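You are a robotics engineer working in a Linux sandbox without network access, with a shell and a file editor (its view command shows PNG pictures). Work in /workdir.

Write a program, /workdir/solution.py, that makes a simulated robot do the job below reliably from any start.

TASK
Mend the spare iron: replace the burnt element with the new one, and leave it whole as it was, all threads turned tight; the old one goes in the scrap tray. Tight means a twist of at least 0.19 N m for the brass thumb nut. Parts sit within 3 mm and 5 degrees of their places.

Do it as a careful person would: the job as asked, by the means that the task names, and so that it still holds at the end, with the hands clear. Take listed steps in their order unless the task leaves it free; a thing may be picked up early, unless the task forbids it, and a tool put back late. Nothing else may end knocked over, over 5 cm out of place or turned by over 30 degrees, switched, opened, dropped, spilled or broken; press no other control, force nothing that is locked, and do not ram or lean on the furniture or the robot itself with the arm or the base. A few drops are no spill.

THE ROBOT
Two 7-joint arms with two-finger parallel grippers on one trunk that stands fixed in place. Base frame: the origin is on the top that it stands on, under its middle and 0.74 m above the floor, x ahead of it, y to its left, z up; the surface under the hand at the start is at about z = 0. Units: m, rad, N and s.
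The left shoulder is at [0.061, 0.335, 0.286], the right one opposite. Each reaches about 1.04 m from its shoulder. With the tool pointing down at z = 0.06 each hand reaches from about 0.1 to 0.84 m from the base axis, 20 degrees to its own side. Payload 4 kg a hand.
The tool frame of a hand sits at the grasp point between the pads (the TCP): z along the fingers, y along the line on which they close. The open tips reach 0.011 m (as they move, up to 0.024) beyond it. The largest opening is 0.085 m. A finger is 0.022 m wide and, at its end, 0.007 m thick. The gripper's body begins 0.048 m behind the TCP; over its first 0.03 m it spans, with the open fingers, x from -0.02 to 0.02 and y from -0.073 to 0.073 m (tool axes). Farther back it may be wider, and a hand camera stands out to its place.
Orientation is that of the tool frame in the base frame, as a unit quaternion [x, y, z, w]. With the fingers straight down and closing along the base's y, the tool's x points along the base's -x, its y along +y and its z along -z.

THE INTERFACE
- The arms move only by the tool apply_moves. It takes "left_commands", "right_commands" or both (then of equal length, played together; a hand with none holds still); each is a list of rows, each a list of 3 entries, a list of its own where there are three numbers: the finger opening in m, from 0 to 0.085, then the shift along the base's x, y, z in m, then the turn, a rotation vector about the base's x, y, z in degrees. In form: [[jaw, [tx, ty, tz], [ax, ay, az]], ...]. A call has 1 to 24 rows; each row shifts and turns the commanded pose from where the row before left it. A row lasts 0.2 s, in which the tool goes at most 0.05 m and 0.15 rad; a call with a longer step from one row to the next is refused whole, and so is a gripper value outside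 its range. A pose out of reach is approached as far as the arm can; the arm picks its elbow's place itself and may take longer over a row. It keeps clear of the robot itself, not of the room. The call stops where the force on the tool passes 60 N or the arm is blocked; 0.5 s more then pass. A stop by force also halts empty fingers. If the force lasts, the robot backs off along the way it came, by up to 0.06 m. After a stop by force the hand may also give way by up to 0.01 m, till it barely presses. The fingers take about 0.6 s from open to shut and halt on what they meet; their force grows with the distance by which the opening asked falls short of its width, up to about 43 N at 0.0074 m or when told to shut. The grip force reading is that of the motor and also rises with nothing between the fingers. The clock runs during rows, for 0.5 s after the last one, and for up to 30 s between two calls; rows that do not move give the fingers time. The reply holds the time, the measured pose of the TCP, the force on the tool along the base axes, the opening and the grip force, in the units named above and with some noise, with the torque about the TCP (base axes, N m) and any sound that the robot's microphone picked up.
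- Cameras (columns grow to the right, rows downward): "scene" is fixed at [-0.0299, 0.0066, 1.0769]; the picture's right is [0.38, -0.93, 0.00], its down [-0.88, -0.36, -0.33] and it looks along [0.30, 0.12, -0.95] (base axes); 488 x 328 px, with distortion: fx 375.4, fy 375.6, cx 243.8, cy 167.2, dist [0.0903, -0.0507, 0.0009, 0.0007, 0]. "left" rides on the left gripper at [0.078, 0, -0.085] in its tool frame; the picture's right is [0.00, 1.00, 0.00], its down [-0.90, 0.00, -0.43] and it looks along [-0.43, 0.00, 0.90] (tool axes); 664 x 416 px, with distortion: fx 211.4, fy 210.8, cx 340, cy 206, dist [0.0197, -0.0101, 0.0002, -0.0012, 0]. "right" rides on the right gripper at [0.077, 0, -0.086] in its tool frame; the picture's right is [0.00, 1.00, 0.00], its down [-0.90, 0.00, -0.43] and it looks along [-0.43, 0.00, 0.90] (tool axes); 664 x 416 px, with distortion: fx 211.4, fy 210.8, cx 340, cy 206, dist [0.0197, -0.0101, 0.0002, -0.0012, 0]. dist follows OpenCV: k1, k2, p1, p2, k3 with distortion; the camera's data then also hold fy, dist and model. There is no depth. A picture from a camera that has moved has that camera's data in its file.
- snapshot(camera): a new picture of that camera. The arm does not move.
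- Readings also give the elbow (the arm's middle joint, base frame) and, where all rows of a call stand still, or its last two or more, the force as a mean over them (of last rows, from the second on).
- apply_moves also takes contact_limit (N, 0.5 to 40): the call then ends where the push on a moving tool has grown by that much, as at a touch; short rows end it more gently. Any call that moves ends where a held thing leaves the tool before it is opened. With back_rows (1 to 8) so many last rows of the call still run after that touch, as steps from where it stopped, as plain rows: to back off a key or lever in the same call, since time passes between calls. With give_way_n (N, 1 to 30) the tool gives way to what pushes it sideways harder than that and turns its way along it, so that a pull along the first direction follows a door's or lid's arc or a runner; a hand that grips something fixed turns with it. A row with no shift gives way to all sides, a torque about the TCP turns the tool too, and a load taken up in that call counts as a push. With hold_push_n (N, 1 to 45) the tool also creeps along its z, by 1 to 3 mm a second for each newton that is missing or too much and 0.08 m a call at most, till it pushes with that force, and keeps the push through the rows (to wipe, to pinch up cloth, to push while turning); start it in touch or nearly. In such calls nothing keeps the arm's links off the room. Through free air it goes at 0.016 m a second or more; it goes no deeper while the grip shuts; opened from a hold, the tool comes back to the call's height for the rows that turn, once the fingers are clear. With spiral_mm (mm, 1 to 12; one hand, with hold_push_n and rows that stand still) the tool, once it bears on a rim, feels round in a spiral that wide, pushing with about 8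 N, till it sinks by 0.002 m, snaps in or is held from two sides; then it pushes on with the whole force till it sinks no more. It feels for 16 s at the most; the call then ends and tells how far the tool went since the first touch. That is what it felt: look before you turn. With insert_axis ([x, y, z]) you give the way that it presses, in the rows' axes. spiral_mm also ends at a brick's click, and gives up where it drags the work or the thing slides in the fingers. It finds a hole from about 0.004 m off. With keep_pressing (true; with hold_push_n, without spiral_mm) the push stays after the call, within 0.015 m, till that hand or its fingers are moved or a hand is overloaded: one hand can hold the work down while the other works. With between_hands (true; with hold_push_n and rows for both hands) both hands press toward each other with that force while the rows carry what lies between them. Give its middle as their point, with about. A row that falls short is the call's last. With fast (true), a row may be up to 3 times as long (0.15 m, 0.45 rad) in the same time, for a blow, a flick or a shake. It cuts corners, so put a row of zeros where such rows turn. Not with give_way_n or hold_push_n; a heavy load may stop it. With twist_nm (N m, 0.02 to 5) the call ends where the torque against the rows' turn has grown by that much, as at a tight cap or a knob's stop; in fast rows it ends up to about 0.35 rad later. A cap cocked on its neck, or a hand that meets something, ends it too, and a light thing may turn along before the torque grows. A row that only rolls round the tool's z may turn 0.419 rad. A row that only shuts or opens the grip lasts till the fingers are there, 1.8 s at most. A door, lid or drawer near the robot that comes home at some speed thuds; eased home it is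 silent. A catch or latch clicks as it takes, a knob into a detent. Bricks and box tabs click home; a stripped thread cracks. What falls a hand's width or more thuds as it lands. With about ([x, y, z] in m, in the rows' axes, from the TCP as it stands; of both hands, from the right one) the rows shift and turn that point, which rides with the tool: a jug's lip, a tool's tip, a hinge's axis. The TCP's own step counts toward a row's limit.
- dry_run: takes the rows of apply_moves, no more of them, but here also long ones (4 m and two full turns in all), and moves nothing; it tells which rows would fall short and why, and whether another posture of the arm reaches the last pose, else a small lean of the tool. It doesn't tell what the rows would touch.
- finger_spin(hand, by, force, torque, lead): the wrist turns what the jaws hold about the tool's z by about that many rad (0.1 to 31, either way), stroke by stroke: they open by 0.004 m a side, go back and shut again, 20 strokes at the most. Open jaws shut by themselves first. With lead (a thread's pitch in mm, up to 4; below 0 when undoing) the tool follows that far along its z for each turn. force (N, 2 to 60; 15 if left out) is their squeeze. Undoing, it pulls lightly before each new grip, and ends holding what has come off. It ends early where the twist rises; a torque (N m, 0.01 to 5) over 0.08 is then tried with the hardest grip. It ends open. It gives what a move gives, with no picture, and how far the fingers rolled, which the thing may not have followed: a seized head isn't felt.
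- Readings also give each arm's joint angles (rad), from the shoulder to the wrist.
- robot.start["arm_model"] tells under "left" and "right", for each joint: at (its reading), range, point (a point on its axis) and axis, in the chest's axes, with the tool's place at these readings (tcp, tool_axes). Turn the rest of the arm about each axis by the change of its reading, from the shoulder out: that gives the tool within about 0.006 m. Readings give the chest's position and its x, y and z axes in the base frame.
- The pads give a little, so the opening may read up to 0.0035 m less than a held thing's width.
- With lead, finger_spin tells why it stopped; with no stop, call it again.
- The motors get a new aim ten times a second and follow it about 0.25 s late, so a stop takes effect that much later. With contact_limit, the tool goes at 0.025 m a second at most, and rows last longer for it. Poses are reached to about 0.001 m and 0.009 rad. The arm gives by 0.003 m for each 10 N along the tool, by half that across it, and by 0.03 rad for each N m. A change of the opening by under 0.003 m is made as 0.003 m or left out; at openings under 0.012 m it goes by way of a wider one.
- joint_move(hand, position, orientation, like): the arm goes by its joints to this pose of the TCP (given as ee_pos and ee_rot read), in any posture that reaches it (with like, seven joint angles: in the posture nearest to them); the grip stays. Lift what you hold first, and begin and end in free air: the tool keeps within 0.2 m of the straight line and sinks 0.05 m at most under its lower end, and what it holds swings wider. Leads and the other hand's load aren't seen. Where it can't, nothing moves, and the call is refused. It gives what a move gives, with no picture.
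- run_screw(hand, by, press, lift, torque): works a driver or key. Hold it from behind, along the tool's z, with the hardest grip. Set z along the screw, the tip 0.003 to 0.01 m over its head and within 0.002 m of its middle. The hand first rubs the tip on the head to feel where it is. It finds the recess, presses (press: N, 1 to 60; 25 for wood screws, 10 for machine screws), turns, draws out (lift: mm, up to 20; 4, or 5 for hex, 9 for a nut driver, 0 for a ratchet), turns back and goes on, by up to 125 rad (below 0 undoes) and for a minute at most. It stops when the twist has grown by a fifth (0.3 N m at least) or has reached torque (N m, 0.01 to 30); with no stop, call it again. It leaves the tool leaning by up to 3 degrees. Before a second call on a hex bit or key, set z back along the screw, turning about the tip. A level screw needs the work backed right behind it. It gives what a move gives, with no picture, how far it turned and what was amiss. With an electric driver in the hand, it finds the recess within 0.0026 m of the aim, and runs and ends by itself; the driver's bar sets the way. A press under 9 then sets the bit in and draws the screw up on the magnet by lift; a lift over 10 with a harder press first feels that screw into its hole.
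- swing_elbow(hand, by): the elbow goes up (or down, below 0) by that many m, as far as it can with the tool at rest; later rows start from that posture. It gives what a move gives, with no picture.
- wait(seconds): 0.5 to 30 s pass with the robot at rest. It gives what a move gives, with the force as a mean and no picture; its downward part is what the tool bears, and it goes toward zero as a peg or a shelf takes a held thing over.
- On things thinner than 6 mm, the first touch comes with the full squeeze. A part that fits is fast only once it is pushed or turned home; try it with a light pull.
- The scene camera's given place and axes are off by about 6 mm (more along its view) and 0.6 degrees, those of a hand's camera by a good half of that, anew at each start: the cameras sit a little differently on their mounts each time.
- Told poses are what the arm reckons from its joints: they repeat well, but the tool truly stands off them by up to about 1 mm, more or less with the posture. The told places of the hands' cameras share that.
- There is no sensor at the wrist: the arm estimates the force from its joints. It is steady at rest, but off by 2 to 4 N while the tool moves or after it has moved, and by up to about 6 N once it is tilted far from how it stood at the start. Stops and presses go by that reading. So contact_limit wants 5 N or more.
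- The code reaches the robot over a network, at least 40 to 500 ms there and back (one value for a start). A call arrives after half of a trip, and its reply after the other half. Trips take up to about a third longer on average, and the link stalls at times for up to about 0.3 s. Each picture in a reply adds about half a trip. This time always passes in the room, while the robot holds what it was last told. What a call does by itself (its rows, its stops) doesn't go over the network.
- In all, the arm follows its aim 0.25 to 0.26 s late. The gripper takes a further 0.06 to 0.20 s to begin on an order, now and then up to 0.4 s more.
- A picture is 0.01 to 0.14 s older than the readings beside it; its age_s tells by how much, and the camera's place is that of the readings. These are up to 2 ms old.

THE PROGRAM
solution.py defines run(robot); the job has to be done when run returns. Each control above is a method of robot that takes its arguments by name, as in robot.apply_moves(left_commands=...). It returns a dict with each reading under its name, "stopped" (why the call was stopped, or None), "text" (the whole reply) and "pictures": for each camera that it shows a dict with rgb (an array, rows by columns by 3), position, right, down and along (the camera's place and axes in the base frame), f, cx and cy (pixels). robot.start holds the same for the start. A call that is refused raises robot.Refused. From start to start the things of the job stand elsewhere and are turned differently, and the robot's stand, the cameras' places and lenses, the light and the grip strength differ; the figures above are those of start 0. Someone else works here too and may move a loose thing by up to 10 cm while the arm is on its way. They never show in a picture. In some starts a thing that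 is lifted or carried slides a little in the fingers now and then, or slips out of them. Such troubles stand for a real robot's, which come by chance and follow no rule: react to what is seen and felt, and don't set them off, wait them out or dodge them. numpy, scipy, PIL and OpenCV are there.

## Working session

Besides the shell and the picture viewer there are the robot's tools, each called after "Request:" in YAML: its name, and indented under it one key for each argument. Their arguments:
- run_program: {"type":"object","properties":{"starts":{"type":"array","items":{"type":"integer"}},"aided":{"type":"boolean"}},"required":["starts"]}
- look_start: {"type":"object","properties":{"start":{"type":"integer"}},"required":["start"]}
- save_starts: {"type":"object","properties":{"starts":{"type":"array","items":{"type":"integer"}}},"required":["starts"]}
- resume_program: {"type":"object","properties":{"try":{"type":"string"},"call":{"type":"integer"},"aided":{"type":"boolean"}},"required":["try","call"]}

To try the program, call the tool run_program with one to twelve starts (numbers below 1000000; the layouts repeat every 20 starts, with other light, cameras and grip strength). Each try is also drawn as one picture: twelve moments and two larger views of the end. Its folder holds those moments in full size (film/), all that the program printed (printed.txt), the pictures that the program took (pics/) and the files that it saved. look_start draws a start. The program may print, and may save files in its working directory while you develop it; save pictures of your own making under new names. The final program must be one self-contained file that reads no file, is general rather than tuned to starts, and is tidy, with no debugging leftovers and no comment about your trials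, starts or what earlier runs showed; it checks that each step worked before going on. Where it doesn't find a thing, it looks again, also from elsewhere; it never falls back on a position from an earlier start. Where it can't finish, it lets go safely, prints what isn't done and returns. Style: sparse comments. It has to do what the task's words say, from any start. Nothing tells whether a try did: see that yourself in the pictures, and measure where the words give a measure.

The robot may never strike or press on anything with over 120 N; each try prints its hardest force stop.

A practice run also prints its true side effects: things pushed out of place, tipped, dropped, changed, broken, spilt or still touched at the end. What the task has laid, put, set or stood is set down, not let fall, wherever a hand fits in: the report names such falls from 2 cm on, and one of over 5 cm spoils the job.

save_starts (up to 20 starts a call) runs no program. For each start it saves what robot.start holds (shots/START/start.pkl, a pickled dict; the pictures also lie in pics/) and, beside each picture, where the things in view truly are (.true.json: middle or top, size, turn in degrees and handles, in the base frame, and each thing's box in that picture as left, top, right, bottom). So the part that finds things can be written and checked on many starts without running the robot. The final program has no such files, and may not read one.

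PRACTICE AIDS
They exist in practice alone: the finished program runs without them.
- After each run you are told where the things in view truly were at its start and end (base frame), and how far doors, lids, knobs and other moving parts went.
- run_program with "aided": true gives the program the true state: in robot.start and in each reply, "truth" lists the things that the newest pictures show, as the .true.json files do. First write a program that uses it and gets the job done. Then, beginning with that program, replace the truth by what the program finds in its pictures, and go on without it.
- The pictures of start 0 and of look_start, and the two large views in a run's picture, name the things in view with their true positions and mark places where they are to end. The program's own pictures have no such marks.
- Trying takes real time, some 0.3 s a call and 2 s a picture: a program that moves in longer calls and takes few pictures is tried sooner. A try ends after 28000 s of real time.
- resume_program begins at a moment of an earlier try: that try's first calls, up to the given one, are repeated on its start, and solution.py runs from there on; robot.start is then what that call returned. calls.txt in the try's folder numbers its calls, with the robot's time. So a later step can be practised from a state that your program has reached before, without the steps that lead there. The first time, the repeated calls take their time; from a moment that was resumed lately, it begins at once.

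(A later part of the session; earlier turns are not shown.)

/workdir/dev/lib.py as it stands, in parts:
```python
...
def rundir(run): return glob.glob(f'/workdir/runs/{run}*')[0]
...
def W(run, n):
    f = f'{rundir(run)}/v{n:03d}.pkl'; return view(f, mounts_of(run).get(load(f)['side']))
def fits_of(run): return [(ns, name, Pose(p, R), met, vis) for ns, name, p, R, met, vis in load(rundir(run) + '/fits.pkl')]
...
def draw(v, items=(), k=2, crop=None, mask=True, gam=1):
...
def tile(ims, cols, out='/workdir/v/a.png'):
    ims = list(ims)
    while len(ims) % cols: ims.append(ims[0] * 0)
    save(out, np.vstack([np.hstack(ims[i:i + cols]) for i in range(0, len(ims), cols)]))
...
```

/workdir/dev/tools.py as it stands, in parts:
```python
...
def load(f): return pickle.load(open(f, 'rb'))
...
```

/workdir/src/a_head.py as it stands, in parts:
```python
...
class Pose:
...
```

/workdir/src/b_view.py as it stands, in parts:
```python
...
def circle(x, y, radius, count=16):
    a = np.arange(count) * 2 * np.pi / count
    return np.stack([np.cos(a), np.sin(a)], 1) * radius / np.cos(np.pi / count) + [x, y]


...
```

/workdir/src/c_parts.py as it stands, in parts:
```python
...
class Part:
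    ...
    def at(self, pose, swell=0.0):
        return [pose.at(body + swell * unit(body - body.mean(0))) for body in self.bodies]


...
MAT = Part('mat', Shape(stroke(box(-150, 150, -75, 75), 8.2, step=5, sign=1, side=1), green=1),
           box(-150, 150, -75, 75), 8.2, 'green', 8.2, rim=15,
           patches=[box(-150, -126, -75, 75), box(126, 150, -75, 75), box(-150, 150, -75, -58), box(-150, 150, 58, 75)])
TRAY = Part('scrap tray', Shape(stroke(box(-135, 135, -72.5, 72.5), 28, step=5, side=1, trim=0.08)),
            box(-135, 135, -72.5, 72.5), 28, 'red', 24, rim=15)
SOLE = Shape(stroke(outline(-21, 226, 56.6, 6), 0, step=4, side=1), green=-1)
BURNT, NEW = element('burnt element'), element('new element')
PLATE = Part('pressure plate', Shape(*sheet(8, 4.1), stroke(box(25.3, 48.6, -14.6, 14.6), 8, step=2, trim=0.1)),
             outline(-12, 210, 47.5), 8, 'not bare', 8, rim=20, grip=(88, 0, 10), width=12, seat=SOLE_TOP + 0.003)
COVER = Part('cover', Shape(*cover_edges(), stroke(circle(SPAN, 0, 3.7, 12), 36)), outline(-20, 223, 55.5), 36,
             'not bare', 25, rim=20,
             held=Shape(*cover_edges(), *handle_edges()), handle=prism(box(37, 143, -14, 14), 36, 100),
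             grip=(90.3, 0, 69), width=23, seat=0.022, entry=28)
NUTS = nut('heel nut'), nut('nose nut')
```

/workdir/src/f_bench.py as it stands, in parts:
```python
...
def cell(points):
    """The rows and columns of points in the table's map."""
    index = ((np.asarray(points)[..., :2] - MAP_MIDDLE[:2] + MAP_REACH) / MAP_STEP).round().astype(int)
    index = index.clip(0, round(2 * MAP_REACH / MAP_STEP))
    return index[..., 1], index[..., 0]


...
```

Request:
run_program:
  starts: [0,2,7]
  aided: true

```text
start 0: the program ran to its end; ended at 533 s after 337 calls; force stops 0; side effects: none; picture: runs/019_start0/film.png
truly, at the start (base frame, m): new element middle [0.344, -0.241, 0.012], turned -9.0 degrees; iron cover middle [0.28, 0.072, 0.072], turned -90.0 degrees; brass thumb nut middle [0.28, 0.173, 0.064], turned -90.0 degrees; brass thumb nut middle [0.28, -0.008, 0.064], turned -90.0 degrees; scrap tray top [0.261, 0.416, 0.004], turned -71.0 degrees; iron leaflet middle [0.615, 0.121, 0.133], turned -92.0 degrees; scrap tray middle [0.261, 0.416, 0.014], turned -71.0 degrees; rubber service mat middle [0.28, 0.07, 0.005], turned -90.0 degrees; soleplate middle [0.28, 0.072, 0.038], turned -90.0 degrees
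truly, at the end (base frame, m): new element middle [0.344, -0.241, 0.012], turned -9.0 degrees; pressure plate middle [0.426, -0.062, 0.013], turned -90.0 degrees; iron cover middle [0.441, 0.196, 0.05], turned -90.0 degrees; brass thumb nut middle [0.167, 0.138, 0.007], turned -28.0 degrees; brass thumb nut middle [0.162, 0.012, 0.007], turned 58.0 degrees; burnt element middle [0.281, 0.075, 0.033], turned -90.0 degrees; striped t-shirt middle [0.218, -0.661, 0.032], its own corners (two of the hem, then the upper outer ends) [[0.139, -0.665, 0.001], [0.211, -0.657, 0.001], [0.267, -0.759, 0.001], [0.163, -0.584, 0.001]], the middle of its top edge [0.302, -0.683, 0.005], 20% lying open; rubber service mat middle [0.28, 0.071, 0.005], turned -90.0 degrees; soleplate middle [0.281, 0.073, 0.038], turned -90.0 degrees; iron leaflet middle [0.615, 0.121, 0.133], turned -92.0 degrees
step 4 ok t 529.9 calls 335
The iron is mended.

start 2: the program ran to its end; ended at 429 s after 278 calls; force stops 0; side effects: none; picture: runs/019_start2/film.png
truly, at the start (base frame, m): new element middle [0.224, -0.479, 0.012], turned -149.0 degrees; iron cover middle [0.23, -0.128, 0.072], turned -90.0 degrees; brass thumb nut middle [0.23, -0.027, 0.064], turned -90.0 degrees; brass thumb nut middle [0.23, -0.208, 0.064], turned -90.0 degrees; scrap tray top [0.266, 0.213, 0.004], turned -104.0 degrees; iron leaflet middle [0.574, -0.162, 0.133], turned -90.0 degrees; soleplate middle [0.23, -0.128, 0.038], turned -90.0 degrees; rubber service mat middle [0.23, -0.13, 0.005], turned -90.0 degrees
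truly, at the end (base frame, m): new element middle [0.224, -0.479, 0.012], turned -149.0 degrees; pressure plate middle [0.229, -0.128, 0.036], turned -90.0 degrees; iron cover middle [0.386, -0.003, 0.05], turned -90.0 degrees; brass thumb nut middle [0.11, -0.052, 0.007], turned 23.0 degrees; brass thumb nut middle [0.116, -0.163, 0.007], turned 19.0 degrees; burnt element middle [0.229, -0.128, 0.033], turned -90.0 degrees; scrap tray top [0.266, 0.213, 0.004], turned -104.0 degrees; soleplate middle [0.229, -0.13, 0.038], turned -90.0 degrees; iron leaflet middle [0.574, -0.162, 0.133], turned -90.0 degrees; rubber service mat middle [0.23, -0.131, 0.005], turned -90.0 degrees; striped t-shirt middle [0.168, -0.861, 0.032], its own corners (two of the hem, then the upper outer ends) [[0.089, -0.865, 0.001], [0.161, -0.857, 0.001], [0.217, -0.959, 0.001], [0.113, -0.784, 0.001]], the middle of its top edge [0.252, -0.883, 0.005], 20% lying open; scrap tray middle [0.266, 0.213, 0.014], turned -104.0 degrees
Trying to take the cover off: the cover is not where the fingers should hold it.
step 3 FAILED t 415.1 calls 265
Not done: take the cover off; take the pressure plate off; put the burnt element in the scrap tray; fit the new element; fit the pressure plate; fit the cover; screw the heel nut on tight; screw the nose nut on tight

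start 7: the program ran to its end; ended at 506 s after 316 calls; force stops 0; side effects: none; picture: runs/019_start7/film.png
truly, at the start (base frame, m): new element middle [0.306, -0.262, 0.012], turned -12.0 degrees; iron cover middle [0.23, 0.022, 0.072], turned -90.0 degrees; brass thumb nut middle [0.23, 0.123, 0.064], turned -90.0 degrees; brass thumb nut middle [0.23, -0.058, 0.064], turned -90.0 degrees; scrap tray top [0.252, 0.375, 0.004], turned -107.0 degrees; iron leaflet middle [0.568, -0.008, 0.133], turned -91.0 degrees; scrap tray middle [0.252, 0.375, 0.014], turned -107.0 degrees; rubber service mat middle [0.23, 0.02, 0.005], turned -90.0 degrees; soleplate middle [0.23, 0.022, 0.038], turned -90.0 degrees
truly, at the end (base frame, m): new element middle [0.257, -0.343, 0.012], turned -16.0 degrees; pressure plate middle [0.375, -0.112, 0.013], turned -90.0 degrees; iron cover middle [0.38, 0.145, 0.05], turned -90.0 degrees; brass thumb nut middle [0.114, 0.063, 0.007], turned 67.0 degrees; brass thumb nut middle [0.161, -0.213, 0.007], turned 20.0 degrees; burnt element middle [0.228, 0.024, 0.033], turned -90.0 degrees; scrap tray top [0.252, 0.375, 0.004], turned -107.0 degrees; striped t-shirt middle [0.168, -0.711, 0.032], its own corners (two of the hem, then the upper outer ends) [[0.089, -0.715, 0.001], [0.161, -0.707, 0.001], [0.218, -0.809, 0.001], [0.114, -0.634, 0.001]], the middle of its top edge [0.252, -0.733, 0.005], 20% lying open; iron leaflet middle [0.568, -0.008, 0.133], turned -91.0 degrees; rubber service mat middle [0.229, 0.02, 0.005], turned -90.0 degrees; soleplate middle [0.228, 0.022, 0.038], turned -90.0 degrees
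step 4 ok t 502.7 calls 314
The iron is mended.
```

```bash
cd /workdir && sed -n '/===== 1/,/===== 3/p' runs/019_start0/log.txt | grep -v "  look " | cut -c1-220
```

```text
  21   56.6  ===== 1 take the heel nut off
  34   86.0  settle [v9 v10] heel nut (279.2 173.1 57.6 y-90.07 t0.00) d [-0.9 -2.7  0.6] [-0.  0. -0.] met 0.83 vis 0.84
  35   90.0  feel right (279.2 173.1 84.6 y111.47 t0.00) -> 0.0000
  36   90.0  settle [v9 v11] heel nut (279.1 173.0 57.4 y-90.07 t0.00) d [ 0.1 -0.1 -0.2] [-0.  0. -0.] met 0.84 vis 0.84
  46  106.5  settle [v12 v13] heel nut (279.2 173.1 58.5 y-87.07 t0.00) d [-0.1  0.1  1.1] [0. 0. 3.] met 0.69 vis 0.84
  56  122.8  settle [v14 v15] heel nut (279.5 173.4 58.9 y-87.07 t0.00) d [-0.3  0.3  0.4] [ 0.  0. -0.] met 0.73 vis 0.84
  63  136.0  settle [v16 v17] heel nut (279.4 173.1 59.8 y-87.07 t0.00) d [ 0.3 -0.   0.9] [0. 0. 0.] met 0.74 vis 0.84
  73  152.3  settle [v18 v19] heel nut (279.7 173.2 60.4 y-84.07 t0.00) d [-0.   0.3  0.6] [0. 0. 3.] met 0.83 vis 0.82
  83  168.2  settle [v20 v21] heel nut (279.8 173.4 61.4 y-84.07 t0.00) d [-0.3  0.1  1. ] [ 0.  0. -0.] met 0.78 vis 0.82
  93  184.1  settle [v22 v23] heel nut (279.9 173.4 62.1 y-84.07 t0.00) d [0.  0.2 0.7] [ 0.  0. -0.] met 0.80 vis 0.82
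 101  196.4  weigh right -> 1.1200
 103  198.6  weigh right -> -4.0100
 108  205.9  settle [v24 v25] heel nut (279.8 173.7 62.5 y-84.07 t0.00) d [-0.3 -0.1  0.4] [ 0.  0. -0.] met 0.80 vis 0.82
 116  218.4  weigh right -> 2.9700
 118  220.6  weigh right -> -2.0200
 123  227.9  settle [v26 v27] heel nut (279.4 174.0 63.5 y-84.07 t0.00) d [-0.4 -0.4  1. ] [ 0.  0. -0.] met 0.82 vis 0.82
 131  240.4  weigh right -> 3.0400
 133  242.6  weigh right -> -0.5200
 138  249.6  settle [v28 v29] heel nut (279.8 174.1 63.7 y-84.07 t0.00) d [-0.1  0.4  0.2] [ 0.  0. -0.] met 0.84 vis 0.82
 146  262.0  weigh right -> 1.0300
 148  264.2  weigh right -> -0.3400
 148  264.2  lift right
 149  265.5    feel right (279.8 174.0 105.3 y21.56 t0.00) 20 -> 0.0000
 151  266.7    settle [v30] heel nut (279.3 174.0 89.2 y21.56 t0.07) d [-0.1  0.3  0.8] [ 0.   -0.07 -0.  ] met 0.83 vis 0.65
 151  266.7  put_aside right
 151  266.7    free_spot heel nut right (0.1 -0.3 26.2 y0.00 t0.07) (162.1 152.4 0.0 y-101.90 t0.00) -> (167.1 137.4 0.0 y-101.90 t0.00)
 151  266.7    set_down right (167.1 137.4 0.0 y-101.90 t0.00)
 157  275.6      settle [v31] heel nut (167.6 138.5 40.5 y-101.61 t0.15) d [-0.1 -0.2  0.3] [-0.01 -0.05  0.  ] met 0.88 vis 0.65
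 162  281.1      feel right (167.0 137.1 25.1 y-101.90 t0.12) -> 0.0000
 162  281.1      release right heel nut
 165  283.5      settle [v32] heel nut (166.5 137.2 0.0 y-101.90 t0.00) d [ 0.3 -0.5  0. ] [ 0. -0. -0.] met 0.91 vis 0.82
 165  283.5     T new element [0.344, -0.241, 0.012] -9.0 0
 165  283.5     T iron cover [0.28, 0.072, 0.072] -90.0 0
 165  283.5     T brass thumb nut [0.167, 0.138, 0.007] -28.0 0
 165  283.5     T brass thumb nut [0.28, -0.007, 0.064] -91.0 0
 165  283.5     T soleplate [0.28, 0.072, 0.038] -90.0 0
 165  283.5     T rubber service mat [0.28, 0.07, 0.005] -90.0 0
 165  283.5     T scrap tray [0.261, 0.416, 0.014] -71.0 0
 165  283.5  ===== 2 take the nose nut off
 172  293.6  settle [v33 v34] nose nut (279.5 -7.2 57.5 y-90.07 t0.00) d [-1.6 -2.1  0.5] [-0.  0. -0.] met 0.81 vis 0.84
 173  297.8  feel right (279.5 -7.2 84.5 y100.81 t0.00) -> 0.0000
 174  297.8  settle [v33 v35] nose nut (279.4 -7.2 57.3 y-93.07 t0.00) d [ 0.  -0.1 -0.1] [-0.  0. -3.] met 0.83 vis 0.84
 180  309.8  settle [v36 v37] nose nut (279.6 -7.3 58.3 y-96.07 t0.00) d [0.1 0.2 1. ] [ 0.  0. -3.] met 0.84 vis 0.83
 190  326.4  settle [v38 v39] nose nut (279.3 -7.1 59.2 y-96.07 t0.00) d [-0.2 -0.3  0.9] [0. 0. 0.] met 0.75 vis 0.82
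 200  342.0  settle [v40 v41] nose nut (279.3 -6.9 59.8 y-96.07 t0.00) d [-0.2 -0.   0.6] [0. 0. 0.] met 0.77 vis 0.82
 210  358.0  settle [v42 v43] nose nut (279.4 -6.8 60.7 y-96.07 t0.00) d [-0.1  0.1  0.9] [ 0.  0. -0.] met 0.81 vis 0.82
 220  374.1  settle [v44 v45] nose nut (279.4 -6.7 61.3 y-96.07 t0.00) d [-0.1  0.   0.6] [ 0.  0. -0.] met 0.77 vis 0.82
 230  389.6  settle [v46 v47] nose nut (279.6 -6.8 61.9 y-96.07 t0.00) d [0.1 0.2 0.7] [ 0.  0. -0.] met 0.78 vis 0.82
 240  405.2  settle [v48 v49] nose nut (279.7 -6.6 62.4 y-96.07 t0.00) d [-0.2  0.1  0.5] [ 0.  0. -0.] met 0.78 vis 0.82
 248  417.5  weigh right -> 3.8100
 250  419.7  weigh right -> -5.3300
 255  426.5  settle [v50 v51] nose nut (279.7 -6.8 63.7 y-96.07 t0.00) d [0.2 0.  1.3] [ 0.  0. -0.] met 0.79 vis 0.83
 263  438.8  weigh right -> 0.9000
 265  441.0  weigh right -> -2.1900
 265  441.0  lift right
 266  442.3    feel right (280.1 -6.5 106.2 y10.91 t0.36) 20 -> 0.0000
 268  443.4    settle [v52] nose nut (279.3 -6.9 88.9 y10.91 t0.38) d [-0.5  0.4 -0.4] [ 0.   -0.02 -0.  ] met 0.81 vis 0.65
 268  443.4  put_aside right
 268  443.4    free_spot nose nut right (0.5 -0.4 27.4 y0.00 t0.02) (162.1 12.7 0.0 y-106.52 t0.00) -> (162.1 12.7 0.0 y-106.52 t0.00)
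 268  443.4    set_down right (162.1 12.7 0.0 y-106.52 t0.00)
 273  451.2      settle [v53] nose nut (162.6 13.3 41.3 y-106.83 t0.25) d [-1.  -0.4  0.9] [ 0.   0.1 -0. ] met 0.87 vis 0.65
 277  456.0        !! apply_moves {'contact_limit': 8} stopped in row 4 (right hand): the force on the tool changed by as much as was asked; the commanded pose now lies on the row's line, as far along as the tool got
 279  458.3        !! apply_moves {'contact_limit': 8} stopped in row 2 (right hand): the force on the tool changed by as much as was asked; the commanded pose now lies on the row's line, as far along as the tool got
 279  458.3      feel right (161.8 11.3 25.8 y-106.52 t0.08) -> 0.0027
 279  458.3      release right nose nut
 282  460.7      settle [v54] nose nut (161.5 12.0 0.0 y-106.52 t0.00) d [ 0.8 -0.4  0. ] [ 0. -0. -0.] met 0.91 vis 0.82
 282  460.7     T new element [0.344, -0.241, 0.012] -9.0 0
 282  460.7     T iron cover [0.281, 0.073, 0.072] -90.0 0
 282  460.7     T brass thumb nut [0.167, 0.138, 0.007] -28.0 0
 282  460.7     T brass thumb nut [0.162, 0.012, 0.007] 58.0 0
 282  460.7     T rubber service mat [0.28, 0.071, 0.005] -90.0 0
 282  460.7     T soleplate [0.281, 0.073, 0.038] -90.0 0
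 282  460.7     T scrap tray [0.261, 0.416, 0.014] -71.0 0
 282  460.7  ===== 3 take the cover off
```

```bash
cd /workdir && sed -n '/===== 3/,$p' runs/019_start0/log.txt | cut -c1-200; echo; sed -n '/===== 3/,/TROUBLE/p' runs/019_start2/log.txt | cut -c1-200
```

```text
 282  460.7  ===== 3 take the cover off
 282  460.7  plan cover [(432.0 297.0 0.0 y-90.07 t0.00)] [0 180] [0] -> [left (90.3 0.0 93.0 y-0.00 t0.00) (432.0 297.0 0.0 y-90.07 t0.00)]
 282  460.7  take left cover (90.3 0.0 93.0 y-0.00 t0.00)
 289  477.3    look 55 left (281.6 81.8 164.6 y-90.08 t0.36) w 0.0452 F [0.  0.5 0.1]
 289  477.3    settle [v55] cover (282.7 173.7 22.0 y-90.12 t0.00) d [-1.5  0.9 -0. ] [ 0.    0.   -0.05] met 0.95 vis 0.82
 290  481.0    feel left (282.5 83.4 115.0 y-90.12 t0.00) -> 0.0000
 295  484.6    look 56 left (282.2 84.2 114.8 y-90.16 t0.11) w 0.0452 F [ 1.6 -0.1  0. ]
 295  484.6    settle [v56] cover (282.6 173.7 22.0 y-90.10 t0.00) d [-0.  -0.1 -0. ] [0.   0.   0.02] met 0.86 vis 0.76
 297  486.8    look 57 left (282.1 84.1 114.8 y-90.16 t0.41) w 0.0228 F [-0.1  0.3  0.5]
 297  486.8  lift left
 298  488.4    feel left (282.1 84.1 126.8 y-90.16 t0.41) 20 -> 0.0000
 300  490.3    look 58 left (281.9 84.0 172.0 y-90.16 t0.41) w 0.0228 F [ 1.   0.5 -3.5]
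 300  490.3    settle [v58] cover held (282.6 174.1 79.4 y-90.12 t0.23) d [-0.6  0.2  0.2] [-0.2   0.12 -0.01] met 0.92 vis 0.70
 300  490.3  put_aside left
 300  490.3    free_spot cover left (89.9 -0.8 92.8 y-0.04 t0.60) (432.0 297.0 0.0 y-90.07 t0.00) -> (442.0 297.0 0.0 y-90.07 t0.00)
 300  490.3    set_down left (442.0 297.0 0.0 y-90.07 t0.00)
 303  494.0      look 59 left (440.6 206.7 132.6 y-90.16 t0.57) w 0.0228 F [ 0.3  0.6 -2.6]
 303  494.0      settle [v59] cover held (441.6 296.3 40.1 y-90.21 t0.13) d [0.4 0.  0.1] [ 0.12 -0.02 -0.09] met 0.87 vis 0.70
 307  498.6      feel left (441.3 207.5 92.0 y-90.02 t0.48) -> 0.0000
 307  498.6      release left cover
 310  501.0      look 60 left (441.3 207.8 142.5 y-90.33 t0.83) w 0.0368 F [ 0.4  0.5 -0.5]
 310  501.0      settle [v60] cover (442.9 297.2 0.0 y-90.06 t0.00) d [-0.2  0.9  0. ] [0.   0.   0.01] met 0.92 vis 0.78
 310  501.0     T new element [0.344, -0.241, 0.012] -9.0 0
 310  501.0     T pressure plate [0.281, 0.075, 0.036] -90.0 0
 310  501.0     T iron cover [0.441, 0.196, 0.05] -90.0 0
 310  501.0     T brass thumb nut [0.167, 0.138, 0.007] -28.0 0
 310  501.0     T brass thumb nut [0.162, 0.012, 0.007] 58.0 0
 310  501.0     T burnt element [0.281, 0.075, 0.033] -90.0 0
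 310  501.0     T soleplate [0.281, 0.073, 0.038] -90.0 0
 310  501.0     T rubber service mat [0.28, 0.071, 0.005] -90.0 0
 310  501.0     T scrap tray [0.261, 0.416, 0.014] -71.0 0
 310  501.0  ===== 4 take the pressure plate off
 310  501.0  plan pressure plate [(426.7 37.0 0.0 y-90.07 t0.00)] [0 180] [0] -> [left (88.0 0.0 34.0 y-0.00 t0.00) (426.7 37.0 0.0 y-90.07 t0.00)]
 310  501.0  take left pressure plate (88.0 0.0 34.0 y-0.00 t0.00)
 314  506.1    look 61 left (281.9 84.5 106.8 y-90.00 t0.11) w 0.0336 F [ 0.3 -1.2  0.4]
 314  506.1    settle [v61] pressure plate (282.2 173.4 23.2 y-90.08 t0.00) d [-1.3  0.3 -0. ] [ 0.   -0.   -0.02] met 0.89 vis 0.85
 315  509.7    feel left (282.0 85.4 57.2 y-90.08 t0.00) -> 0.0000
 320  513.4    look 62 left (281.5 85.3 57.5 y-90.00 t0.11) w 0.0336 F [ 1.3  0.1 -0.2]
 320  513.4    settle [v62] pressure plate (282.1 173.4 23.2 y-90.07 t0.00) d [ 0.1 -0.1  0. ] [0.   0.   0.02] met 0.72 vis 0.75
 322  515.0    look 63 left (281.4 85.2 57.5 y-90.00 t0.11) w 0.0127 F [ 1.3 -0.1 -0.2]
 322  515.0  lift left
 323  516.9    feel left (281.4 85.2 69.5 y-90.00 t0.11) 20 -> 0.0000
 325  518.8    look 64 left (282.2 85.2 114.3 y-90.16 t0.11) w 0.0127 F [ 0.5 -0.2 -2.8]
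 325  518.8    settle [v64] pressure plate (282.9 173.1 80.1 y-90.12 t0.87) d [ 0.3 -0.5  0.1] [ 0.86 -0.07  0.05] met 0.91 vis 0.66
 325  518.8  put_aside left
 325  518.8    free_spot pressure plate left (87.9 0.0 34.1 y-0.04 t0.94) (426.7 37.0 0.0 y-90.07 t0.00) -> (426.7 37.0 0.0 y-90.07 t0.00)
 325  518.8    set_down left (426.7 37.0 0.0 y-90.07 t0.00)
 330  524.6      look 65 left (427.0 -51.4 74.7 y-90.00 t0.67) w 0.0127 F [ 0.4 -1.3 -3.5]
 330  524.6      settle [v65] pressure plate (427.3 36.4 41.2 y-90.19 t0.43) d [0.1 0.2 0.8] [ 0.07  0.38 -0.23] met 0.85 vis 0.63
 332  527.4      feel left (426.8 -50.6 33.1 y-89.89 t1.09) -> 0.0000
 332  527.4      release left pressure plate
 335  529.9      look 66 left (426.9 -51.1 84.4 y-90.00 t0.92) w 0.0265 F [0.4 0.4 0.3]
 335  529.9      settle [v66] pressure plate (427.5 37.0 0.0 y-89.98 t0.00) d [-0.   0.9  0. ] [0.   0.   0.09] met 0.93 vis 0.82
 335  529.9     T new element [0.344, -0.241, 0.012] -9.0 0
 335  529.9     T pressure plate [0.426, -0.062, 0.013] -90.0 0
 335  529.9     T iron cover [0.441, 0.196, 0.05] -90.0 0
 335  529.9     T brass thumb nut [0.167, 0.138, 0.007] -28.0 0
 335  529.9     T brass thumb nut [0.162, 0.012, 0.007] 58.0 0
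 335  529.9     T burnt element [0.281, 0.075, 0.033] -90.0 0
 335  529.9     T rubber service mat [0.28, 0.071, 0.005] -90.0 0
 335  529.9     T soleplate [0.281, 0.073, 0.038] -90.0 0
 335  529.9  ===== 99 take the hands away
 335  529.9  free_hands 
 337  532.8     T new element [0.344, -0.241, 0.012] -9.0 0
 337  532.8     T pressure plate [0.426, -0.062, 0.013] -90.0 0
 337  532.8     T iron cover [0.441, 0.196, 0.05] -90.0 0
 337  532.8     T brass thumb nut [0.167, 0.138, 0.007] -28.0 0
 337  532.8     T brass thumb nut [0.162, 0.012, 0.007] 58.0 0
 337  532.8     T burnt element [0.281, 0.075, 0.033] -90.0 0
 337  532.8     T rubber service mat [0.28, 0.071, 0.005] -90.0 0
 337  532.8     T soleplate [0.281, 0.073, 0.038] -90.0 0

 249  398.1  ===== 3 take the cover off
 249  398.1  plan cover [(379.3 96.7 0.0 y-90.08 t0.00)] [0 180] [0] -> [left (90.3 0.0 93.0 y180.00 t0.00) (379.3 96.7 0.0 y-90.08 t0.00)]
 249  398.1  take left cover (90.3 0.0 93.0 y180.00 t0.00)
 254  403.2    look 53 left (229.7 -118.1 164.9 y89.84 t0.11) w 0.0452 F [-2.4 -0.7  0.5]
 254  403.2    settle [v53] cover (228.6 -29.8 22.0 y-90.06 t0.00) d [ 1.7 -0.6  0. ] [-0.    0.    0.03] met 0.88 vis 0.70
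 255  406.7    feel left (228.5 -120.1 115.0 y89.94 t0.00) -> 0.0000
 260  410.1    look 54 left (228.4 -120.9 115.2 y89.84 t0.26) w 0.0452 F [-1.9 -1.5 -1.6]
 260  410.1    settle [v54] cover (228.7 -29.8 22.0 y-90.08 t0.00) d [0.  0.1 0. ] [-0.    0.   -0.02] met 0.64 vis 0.63
 260  410.1    settle [v54] cover (228.4 -29.7 22.0 y-90.09 t0.54) d [-0.1 -0.2  0. ] [-0.51 -0.18 -0.03] met 0.65 vis 0.63
 262  411.7    look 55 left (228.3 -120.8 115.1 y89.84 t0.16) w 0.0228 F [-2.  -1.8 -1.7]
 262  411.7  lift left
 263  413.2    feel left (228.3 -120.8 127.1 y89.84 t0.16) 20 -> 0.0000
 265  415.1    look 56 left (228.2 -121.0 172.2 y89.84 t0.26) w 0.0228 F [-0.8 -0.4 -4.8]
 265  415.1    settle [v56] cover held (229.0 -30.1 79.5 y-90.04 t1.90) d [0.2 0.4 0.3] [1.81 0.14 0.12] met 0.55 vis 0.45
 265  415.1  TROUBLE the cover is not where the fingers should hold it
```

```bash
cd /workdir && python - <<'EOF'
exec(open('dev/lib.py').read())
SH={p.name:p.shape for p in (MAT,TRAY,BURNT,NEW,PLATE,COVER,*NUTS)}; SH['cover held']=COVER.held; SH['sole']=SOLE
def show(run,n,k=2,crop=None):
    f=[x for x in fits_of(run) if n in x[0]][-1]
    return draw(W(run,n),[(SH[f[1]],f[2])],k=k,crop=crop)
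tile([show('019_start2',56,crop=(150,30,520,350)),show('019_start0',58,crop=(150,30,520,350)),show('019_start0',64,crop=(150,30,520,350)),show('019_start0',30,crop=(150,30,520,350))],2)
EOF
cat >> dev/lib.py <<'EOF'
SH={p.name:p.shape for p in (MAT,TRAY,BURNT,NEW,PLATE,COVER,*NUTS)}; SH['cover held']=COVER.held; SH['sole']=SOLE
def show(run,n,k=2,crop=None,**kw):
    f=[x for x in fits_of(run) if n in x[0]]
    return draw(W(run,n),[(SH[f[-1][1]],f[-1][2])] if f else [],k=k,crop=crop,**kw)
EOF
```

```text
(no output)
```

View /workdir/v/a.png

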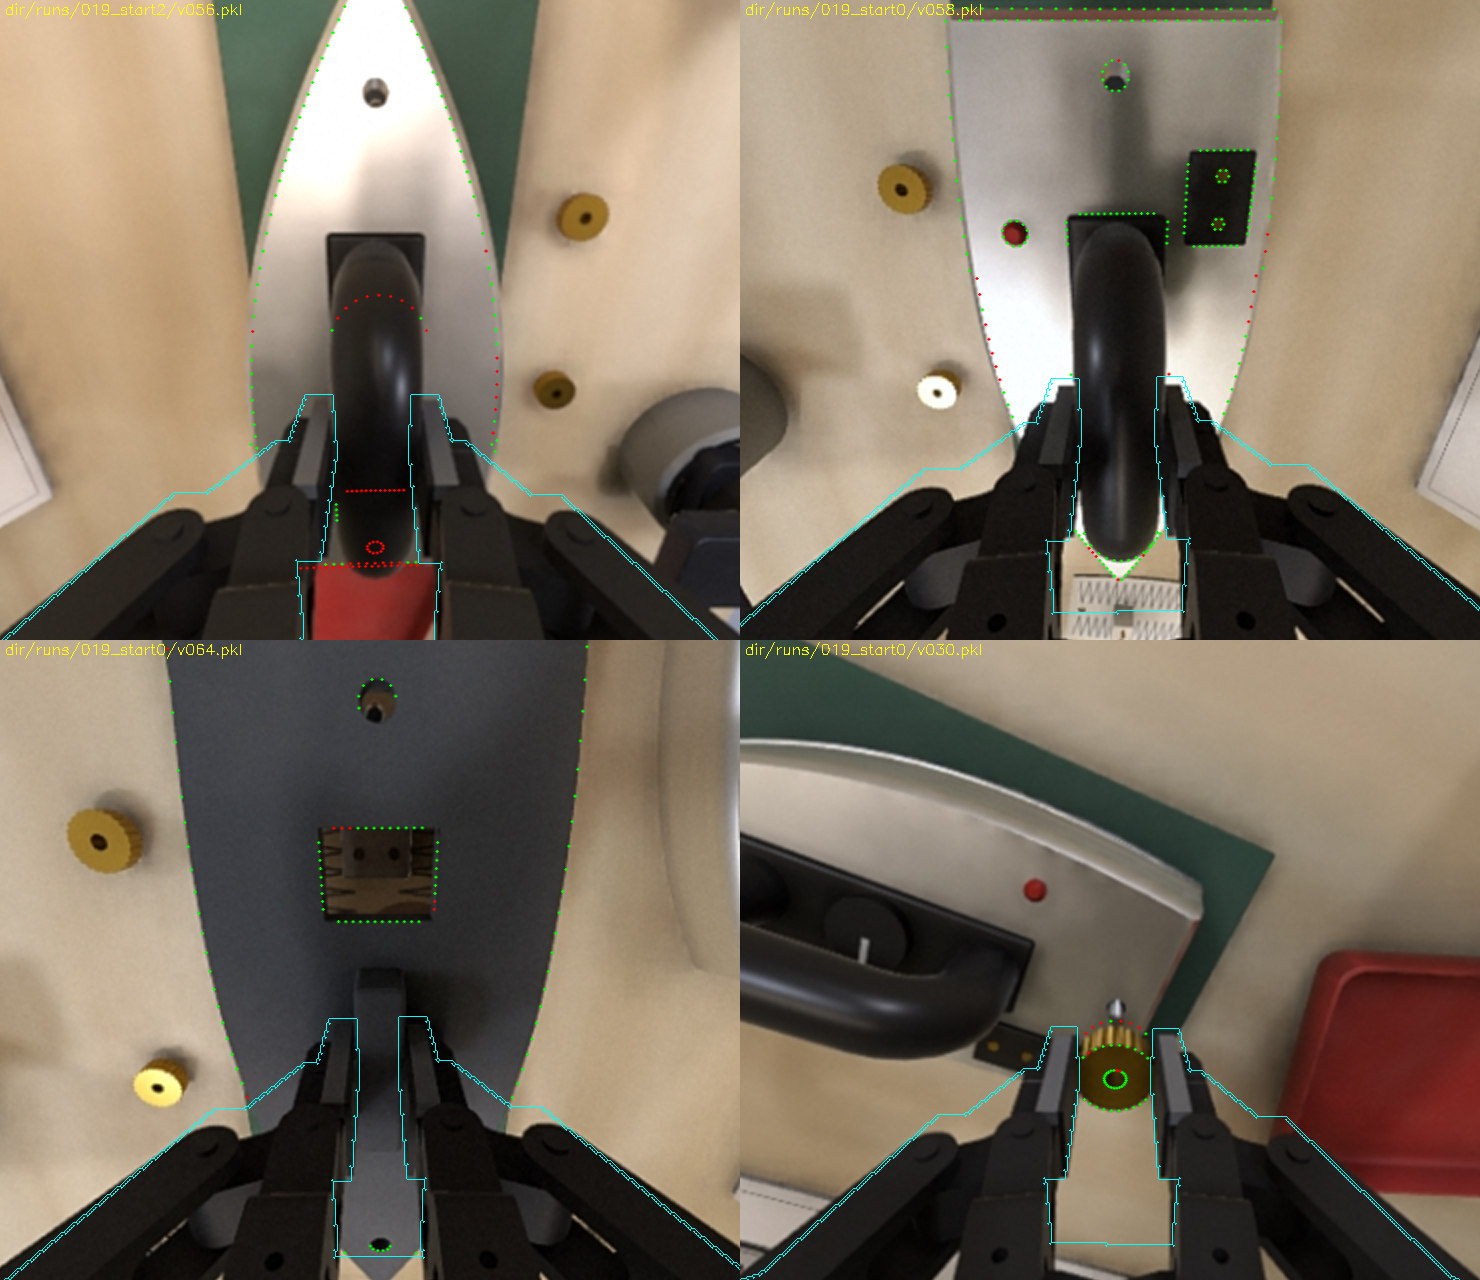

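```bash
cd /workdir && python - <<'EOF'
exec(open('dev/lib.py').read())
last=None
for f in sorted(glob.glob('runs/019_start7/v*.pkl')):
    d=load(f)
    for t in d['truth'] or []:
        if t['name']=='new element' and t['centre']!=last: print(f,d['side'],d['p'].round(2),t['centre'],t['yaw']); last=t['centre']
EOF
grep -E "=====|pick_out|new element" runs/019_start7/log.txt | cut -c1-170; grep -E "weigh|settle.* nut" runs/019_start2/log.txt | awk '{print $1,$2,$3,$4,$5,$6,$7,$8,$9,$10,$(NF-2)}' | head -50; head -12 runs/019_start7/calls.txt | cut -c1-200
```

```text
runs/019_start7/v001.pkl left [0.38 0.35 0.25] [0.306, -0.262, 0.012] -12.0
runs/019_start7/v052.pkl left [ 0.16 -0.21  0.08] [0.303, -0.267, 0.012] -12.0
runs/019_start7/v053.pkl left [0.23 0.03 0.17] [0.257, -0.343, 0.012] -16.0
   0    0.0  ===== 0 look over the bench
  20   54.0  pick_out scrap tray [v1 v6 v7 v8 v2 v3] -> True
  20   54.0    settle [v2] new element (209.3 -242.5 -0.0 y-11.78 t0.00) d [-2.3  1.4 -0. ] [-0.   -0.    0.22] met 0.75 vis 0.83
  20   54.0  pick_out new element [v1 v6 v7 v8 v2 v3] -> True
  20   54.0     T new element [0.306, -0.262, 0.012] -12.0 0
  20   54.0  ===== 1 take the heel nut off
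 140  248.4     T new element [0.306, -0.262, 0.012] -12.0 0
 140  248.4  ===== 2 take the nose nut off
 262  440.1     T new element [0.303, -0.267, 0.012] -12.0 0
 262  440.1  ===== 3 take the cover off
 288  473.4     T new element [0.257, -0.343, 0.012] -16.0 0
 288  473.4  ===== 4 take the pressure plate off
 314  502.7     T new element [0.257, -0.343, 0.012] -16.0 0
 314  502.7  ===== 99 take the hands away
 316  505.8     T new element [0.257, -0.343, 0.012] -16.0 0
34 74.5 settle [v9 v10] heel nut (228.9 -27.6 57.2 0.82
36 78.8 settle [v9 v11] heel nut (229.1 -27.2 56.7 0.79
46 93.6 settle [v12 v13] heel nut (229.6 -28.1 57.1 0.71
56 109.0 settle [v14 v15] heel nut (229.9 -28.3 58.1 0.72
66 124.0 settle [v16 v17] heel nut (229.9 -28.6 58.9 0.78
76 140.1 settle [v18 v19] heel nut (229.8 -28.7 59.8 0.77
86 155.2 settle [v20 v21] heel nut (229.5 -28.9 60.3 0.77
96 170.2 settle [v22 v23] heel nut (229.3 -28.9 61.5 0.72
105 184.4 settle [v24 v25] heel nut (229.0 -29.2 61.9 0.69
115 199.3 settle [v26 v27] heel nut (229.0 -29.1 62.7 0.73
123 210.9 weigh left -> -1.2700     left
125 213.0 weigh left -> -3.2800     left
128 215.3 settle [v28] heel nut (228.0 -30.5 88.5 y-109.38 0.88
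132 222.9 settle [v29] heel nut (108.6 -53.4 40.0 y97.54 0.83
137 227.9 settle [v30] heel nut (109.0 -52.2 0.0 y97.42 0.88
144 237.4 settle [v31 v32] nose nut (228.9 -210.5 56.8 0.83
146 241.6 settle [v31 v33] nose nut (229.1 -210.3 57.1 0.81
156 257.6 settle [v34 v35] nose nut (229.2 -210.2 57.9 0.80
166 273.1 settle [v36 v37] nose nut (229.2 -210.7 58.3 0.77
176 288.6 settle [v38 v39] nose nut (229.2 -210.4 59.2 0.77
186 304.1 settle [v40 v41] nose nut (229.1 -210.5 59.9 0.78
196 319.7 settle [v42 v43] nose nut (228.9 -210.4 60.7 0.77
203 332.5 settle [v44 v45] nose nut (228.6 -210.2 61.4 0.76
213 348.3 settle [v46 v47] nose nut (228.8 -210.4 62.4 0.75
221 360.5 weigh left -> 2.5800     left
223 362.6 weigh left -> -2.5800     left
228 369.4 settle [v48 v49] nose nut (228.5 -210.3 62.9 0.76
236 382.2 weigh left -> 0.1700     left
238 384.3 weigh left -> -1.8500     left
241 386.6 settle [v50] nose nut (229.2 -209.9 87.7 y-114.74 0.82
244 393.1 settle [v51] nose nut (113.1 -164.8 40.1 y101.11 0.82
249 398.1 settle [v52] nose nut (114.4 -163.0 0.0 y98.40 0.87
1 8.8 s joint_move
2 9.0 s snapshot
3 16.9 s joint_move
4 17.1 s snapshot
5 20.7 s apply_moves
6 24.2 s apply_moves
7 24.4 s snapshot
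8 28.4 s apply_moves
9 29.3 s apply_moves
10 29.5 s snapshot
11 33.3 s apply_moves
12 33.5 s snapshot
```

```bash
cd /workdir && cat >> dev/lib.py <<'EOF'
PARTS={p.name:p for p in (MAT,TRAY,BURNT,NEW,PLATE,COVER,*NUTS)}
def table_of(run,k=99):
    S=load(f'{rundir(run)}/state{k}.pkl'); t=cv2.imdecode(np.frombuffer(S['table'],np.uint8),0); im=np.dstack([t*200]*3).astype(np.uint8)
    for n,(p,R) in S['where'].items():
        cv2.polylines(im,[np.stack(cell(PARTS[n].at(Pose(p,np.array(R)))[0][:len(PARTS[n].footprint)])[::-1],1).astype(np.int32)],True,(255,0,0))
    for b in ([0,0],[.061,.335],[.061,-.335]): cv2.circle(im,[int(c) for c in cell(b)[::-1]],30,(0,128,255))
    return np.ascontiguousarray(im[:,150:520][::-1])
EOF
python - <<'EOF'
exec(open('dev/lib.py').read())
tile([table_of(f'019_start{s}') for s in (0,2,7)],3)
EOF
grep free_spot runs/019_start[27]/log.txt | cut -c1-220
```

```text
runs/019_start2/log.txt: 128  215.3    free_spot heel nut left (-0.6 0.2 26.2 y-0.00 t0.02) (109.2 -47.3 0.0 y97.42 t0.00) -> (109.2 -52.3 0.0 y97.42 t0.00)
runs/019_start2/log.txt: 241  386.6    free_spot nose nut left (0.5 0.2 27.1 y-3.00 t0.07) (109.2 -188.3 0.0 y98.40 t0.00) -> (114.2 -163.3 0.0 y98.40 t0.00)
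runs/019_start2/log.txt: 266  416.2      free_spot cover left (91.0 -0.0 93.1 y180.00 t0.16) (379.3 96.7 0.0 y-90.08 t0.00) -> (384.3 96.7 0.0 y-90.08 t0.00)
runs/019_start7/log.txt: 129  233.6    free_spot heel nut right (-0.0 -0.1 26.6 y-0.00 t0.06) (109.7 102.8 0.0 y-96.53 t0.00) -> (114.7 62.8 0.0 y-96.53 t0.00)
runs/019_start7/log.txt: 251  425.7    free_spot nose nut left (0.2 0.8 27.2 y-0.00 t0.04) (110.3 -37.2 0.0 y97.67 t0.00) -> (160.3 -212.2 0.0 y97.67 t0.00)
runs/019_start7/log.txt: 278  461.7    free_spot cover left (90.1 0.5 93.4 y-0.14 t0.67) (379.7 247.6 0.0 y-90.05 t0.00) -> (379.7 247.6 0.0 y-90.05 t0.00)
runs/019_start7/log.txt: 303  491.0    free_spot pressure plate left (87.9 1.3 33.3 y-0.04 t0.94) (374.5 -12.4 0.0 y-90.05 t0.00) -> (374.5 -12.4 0.0 y-90.05 t0.00)
```

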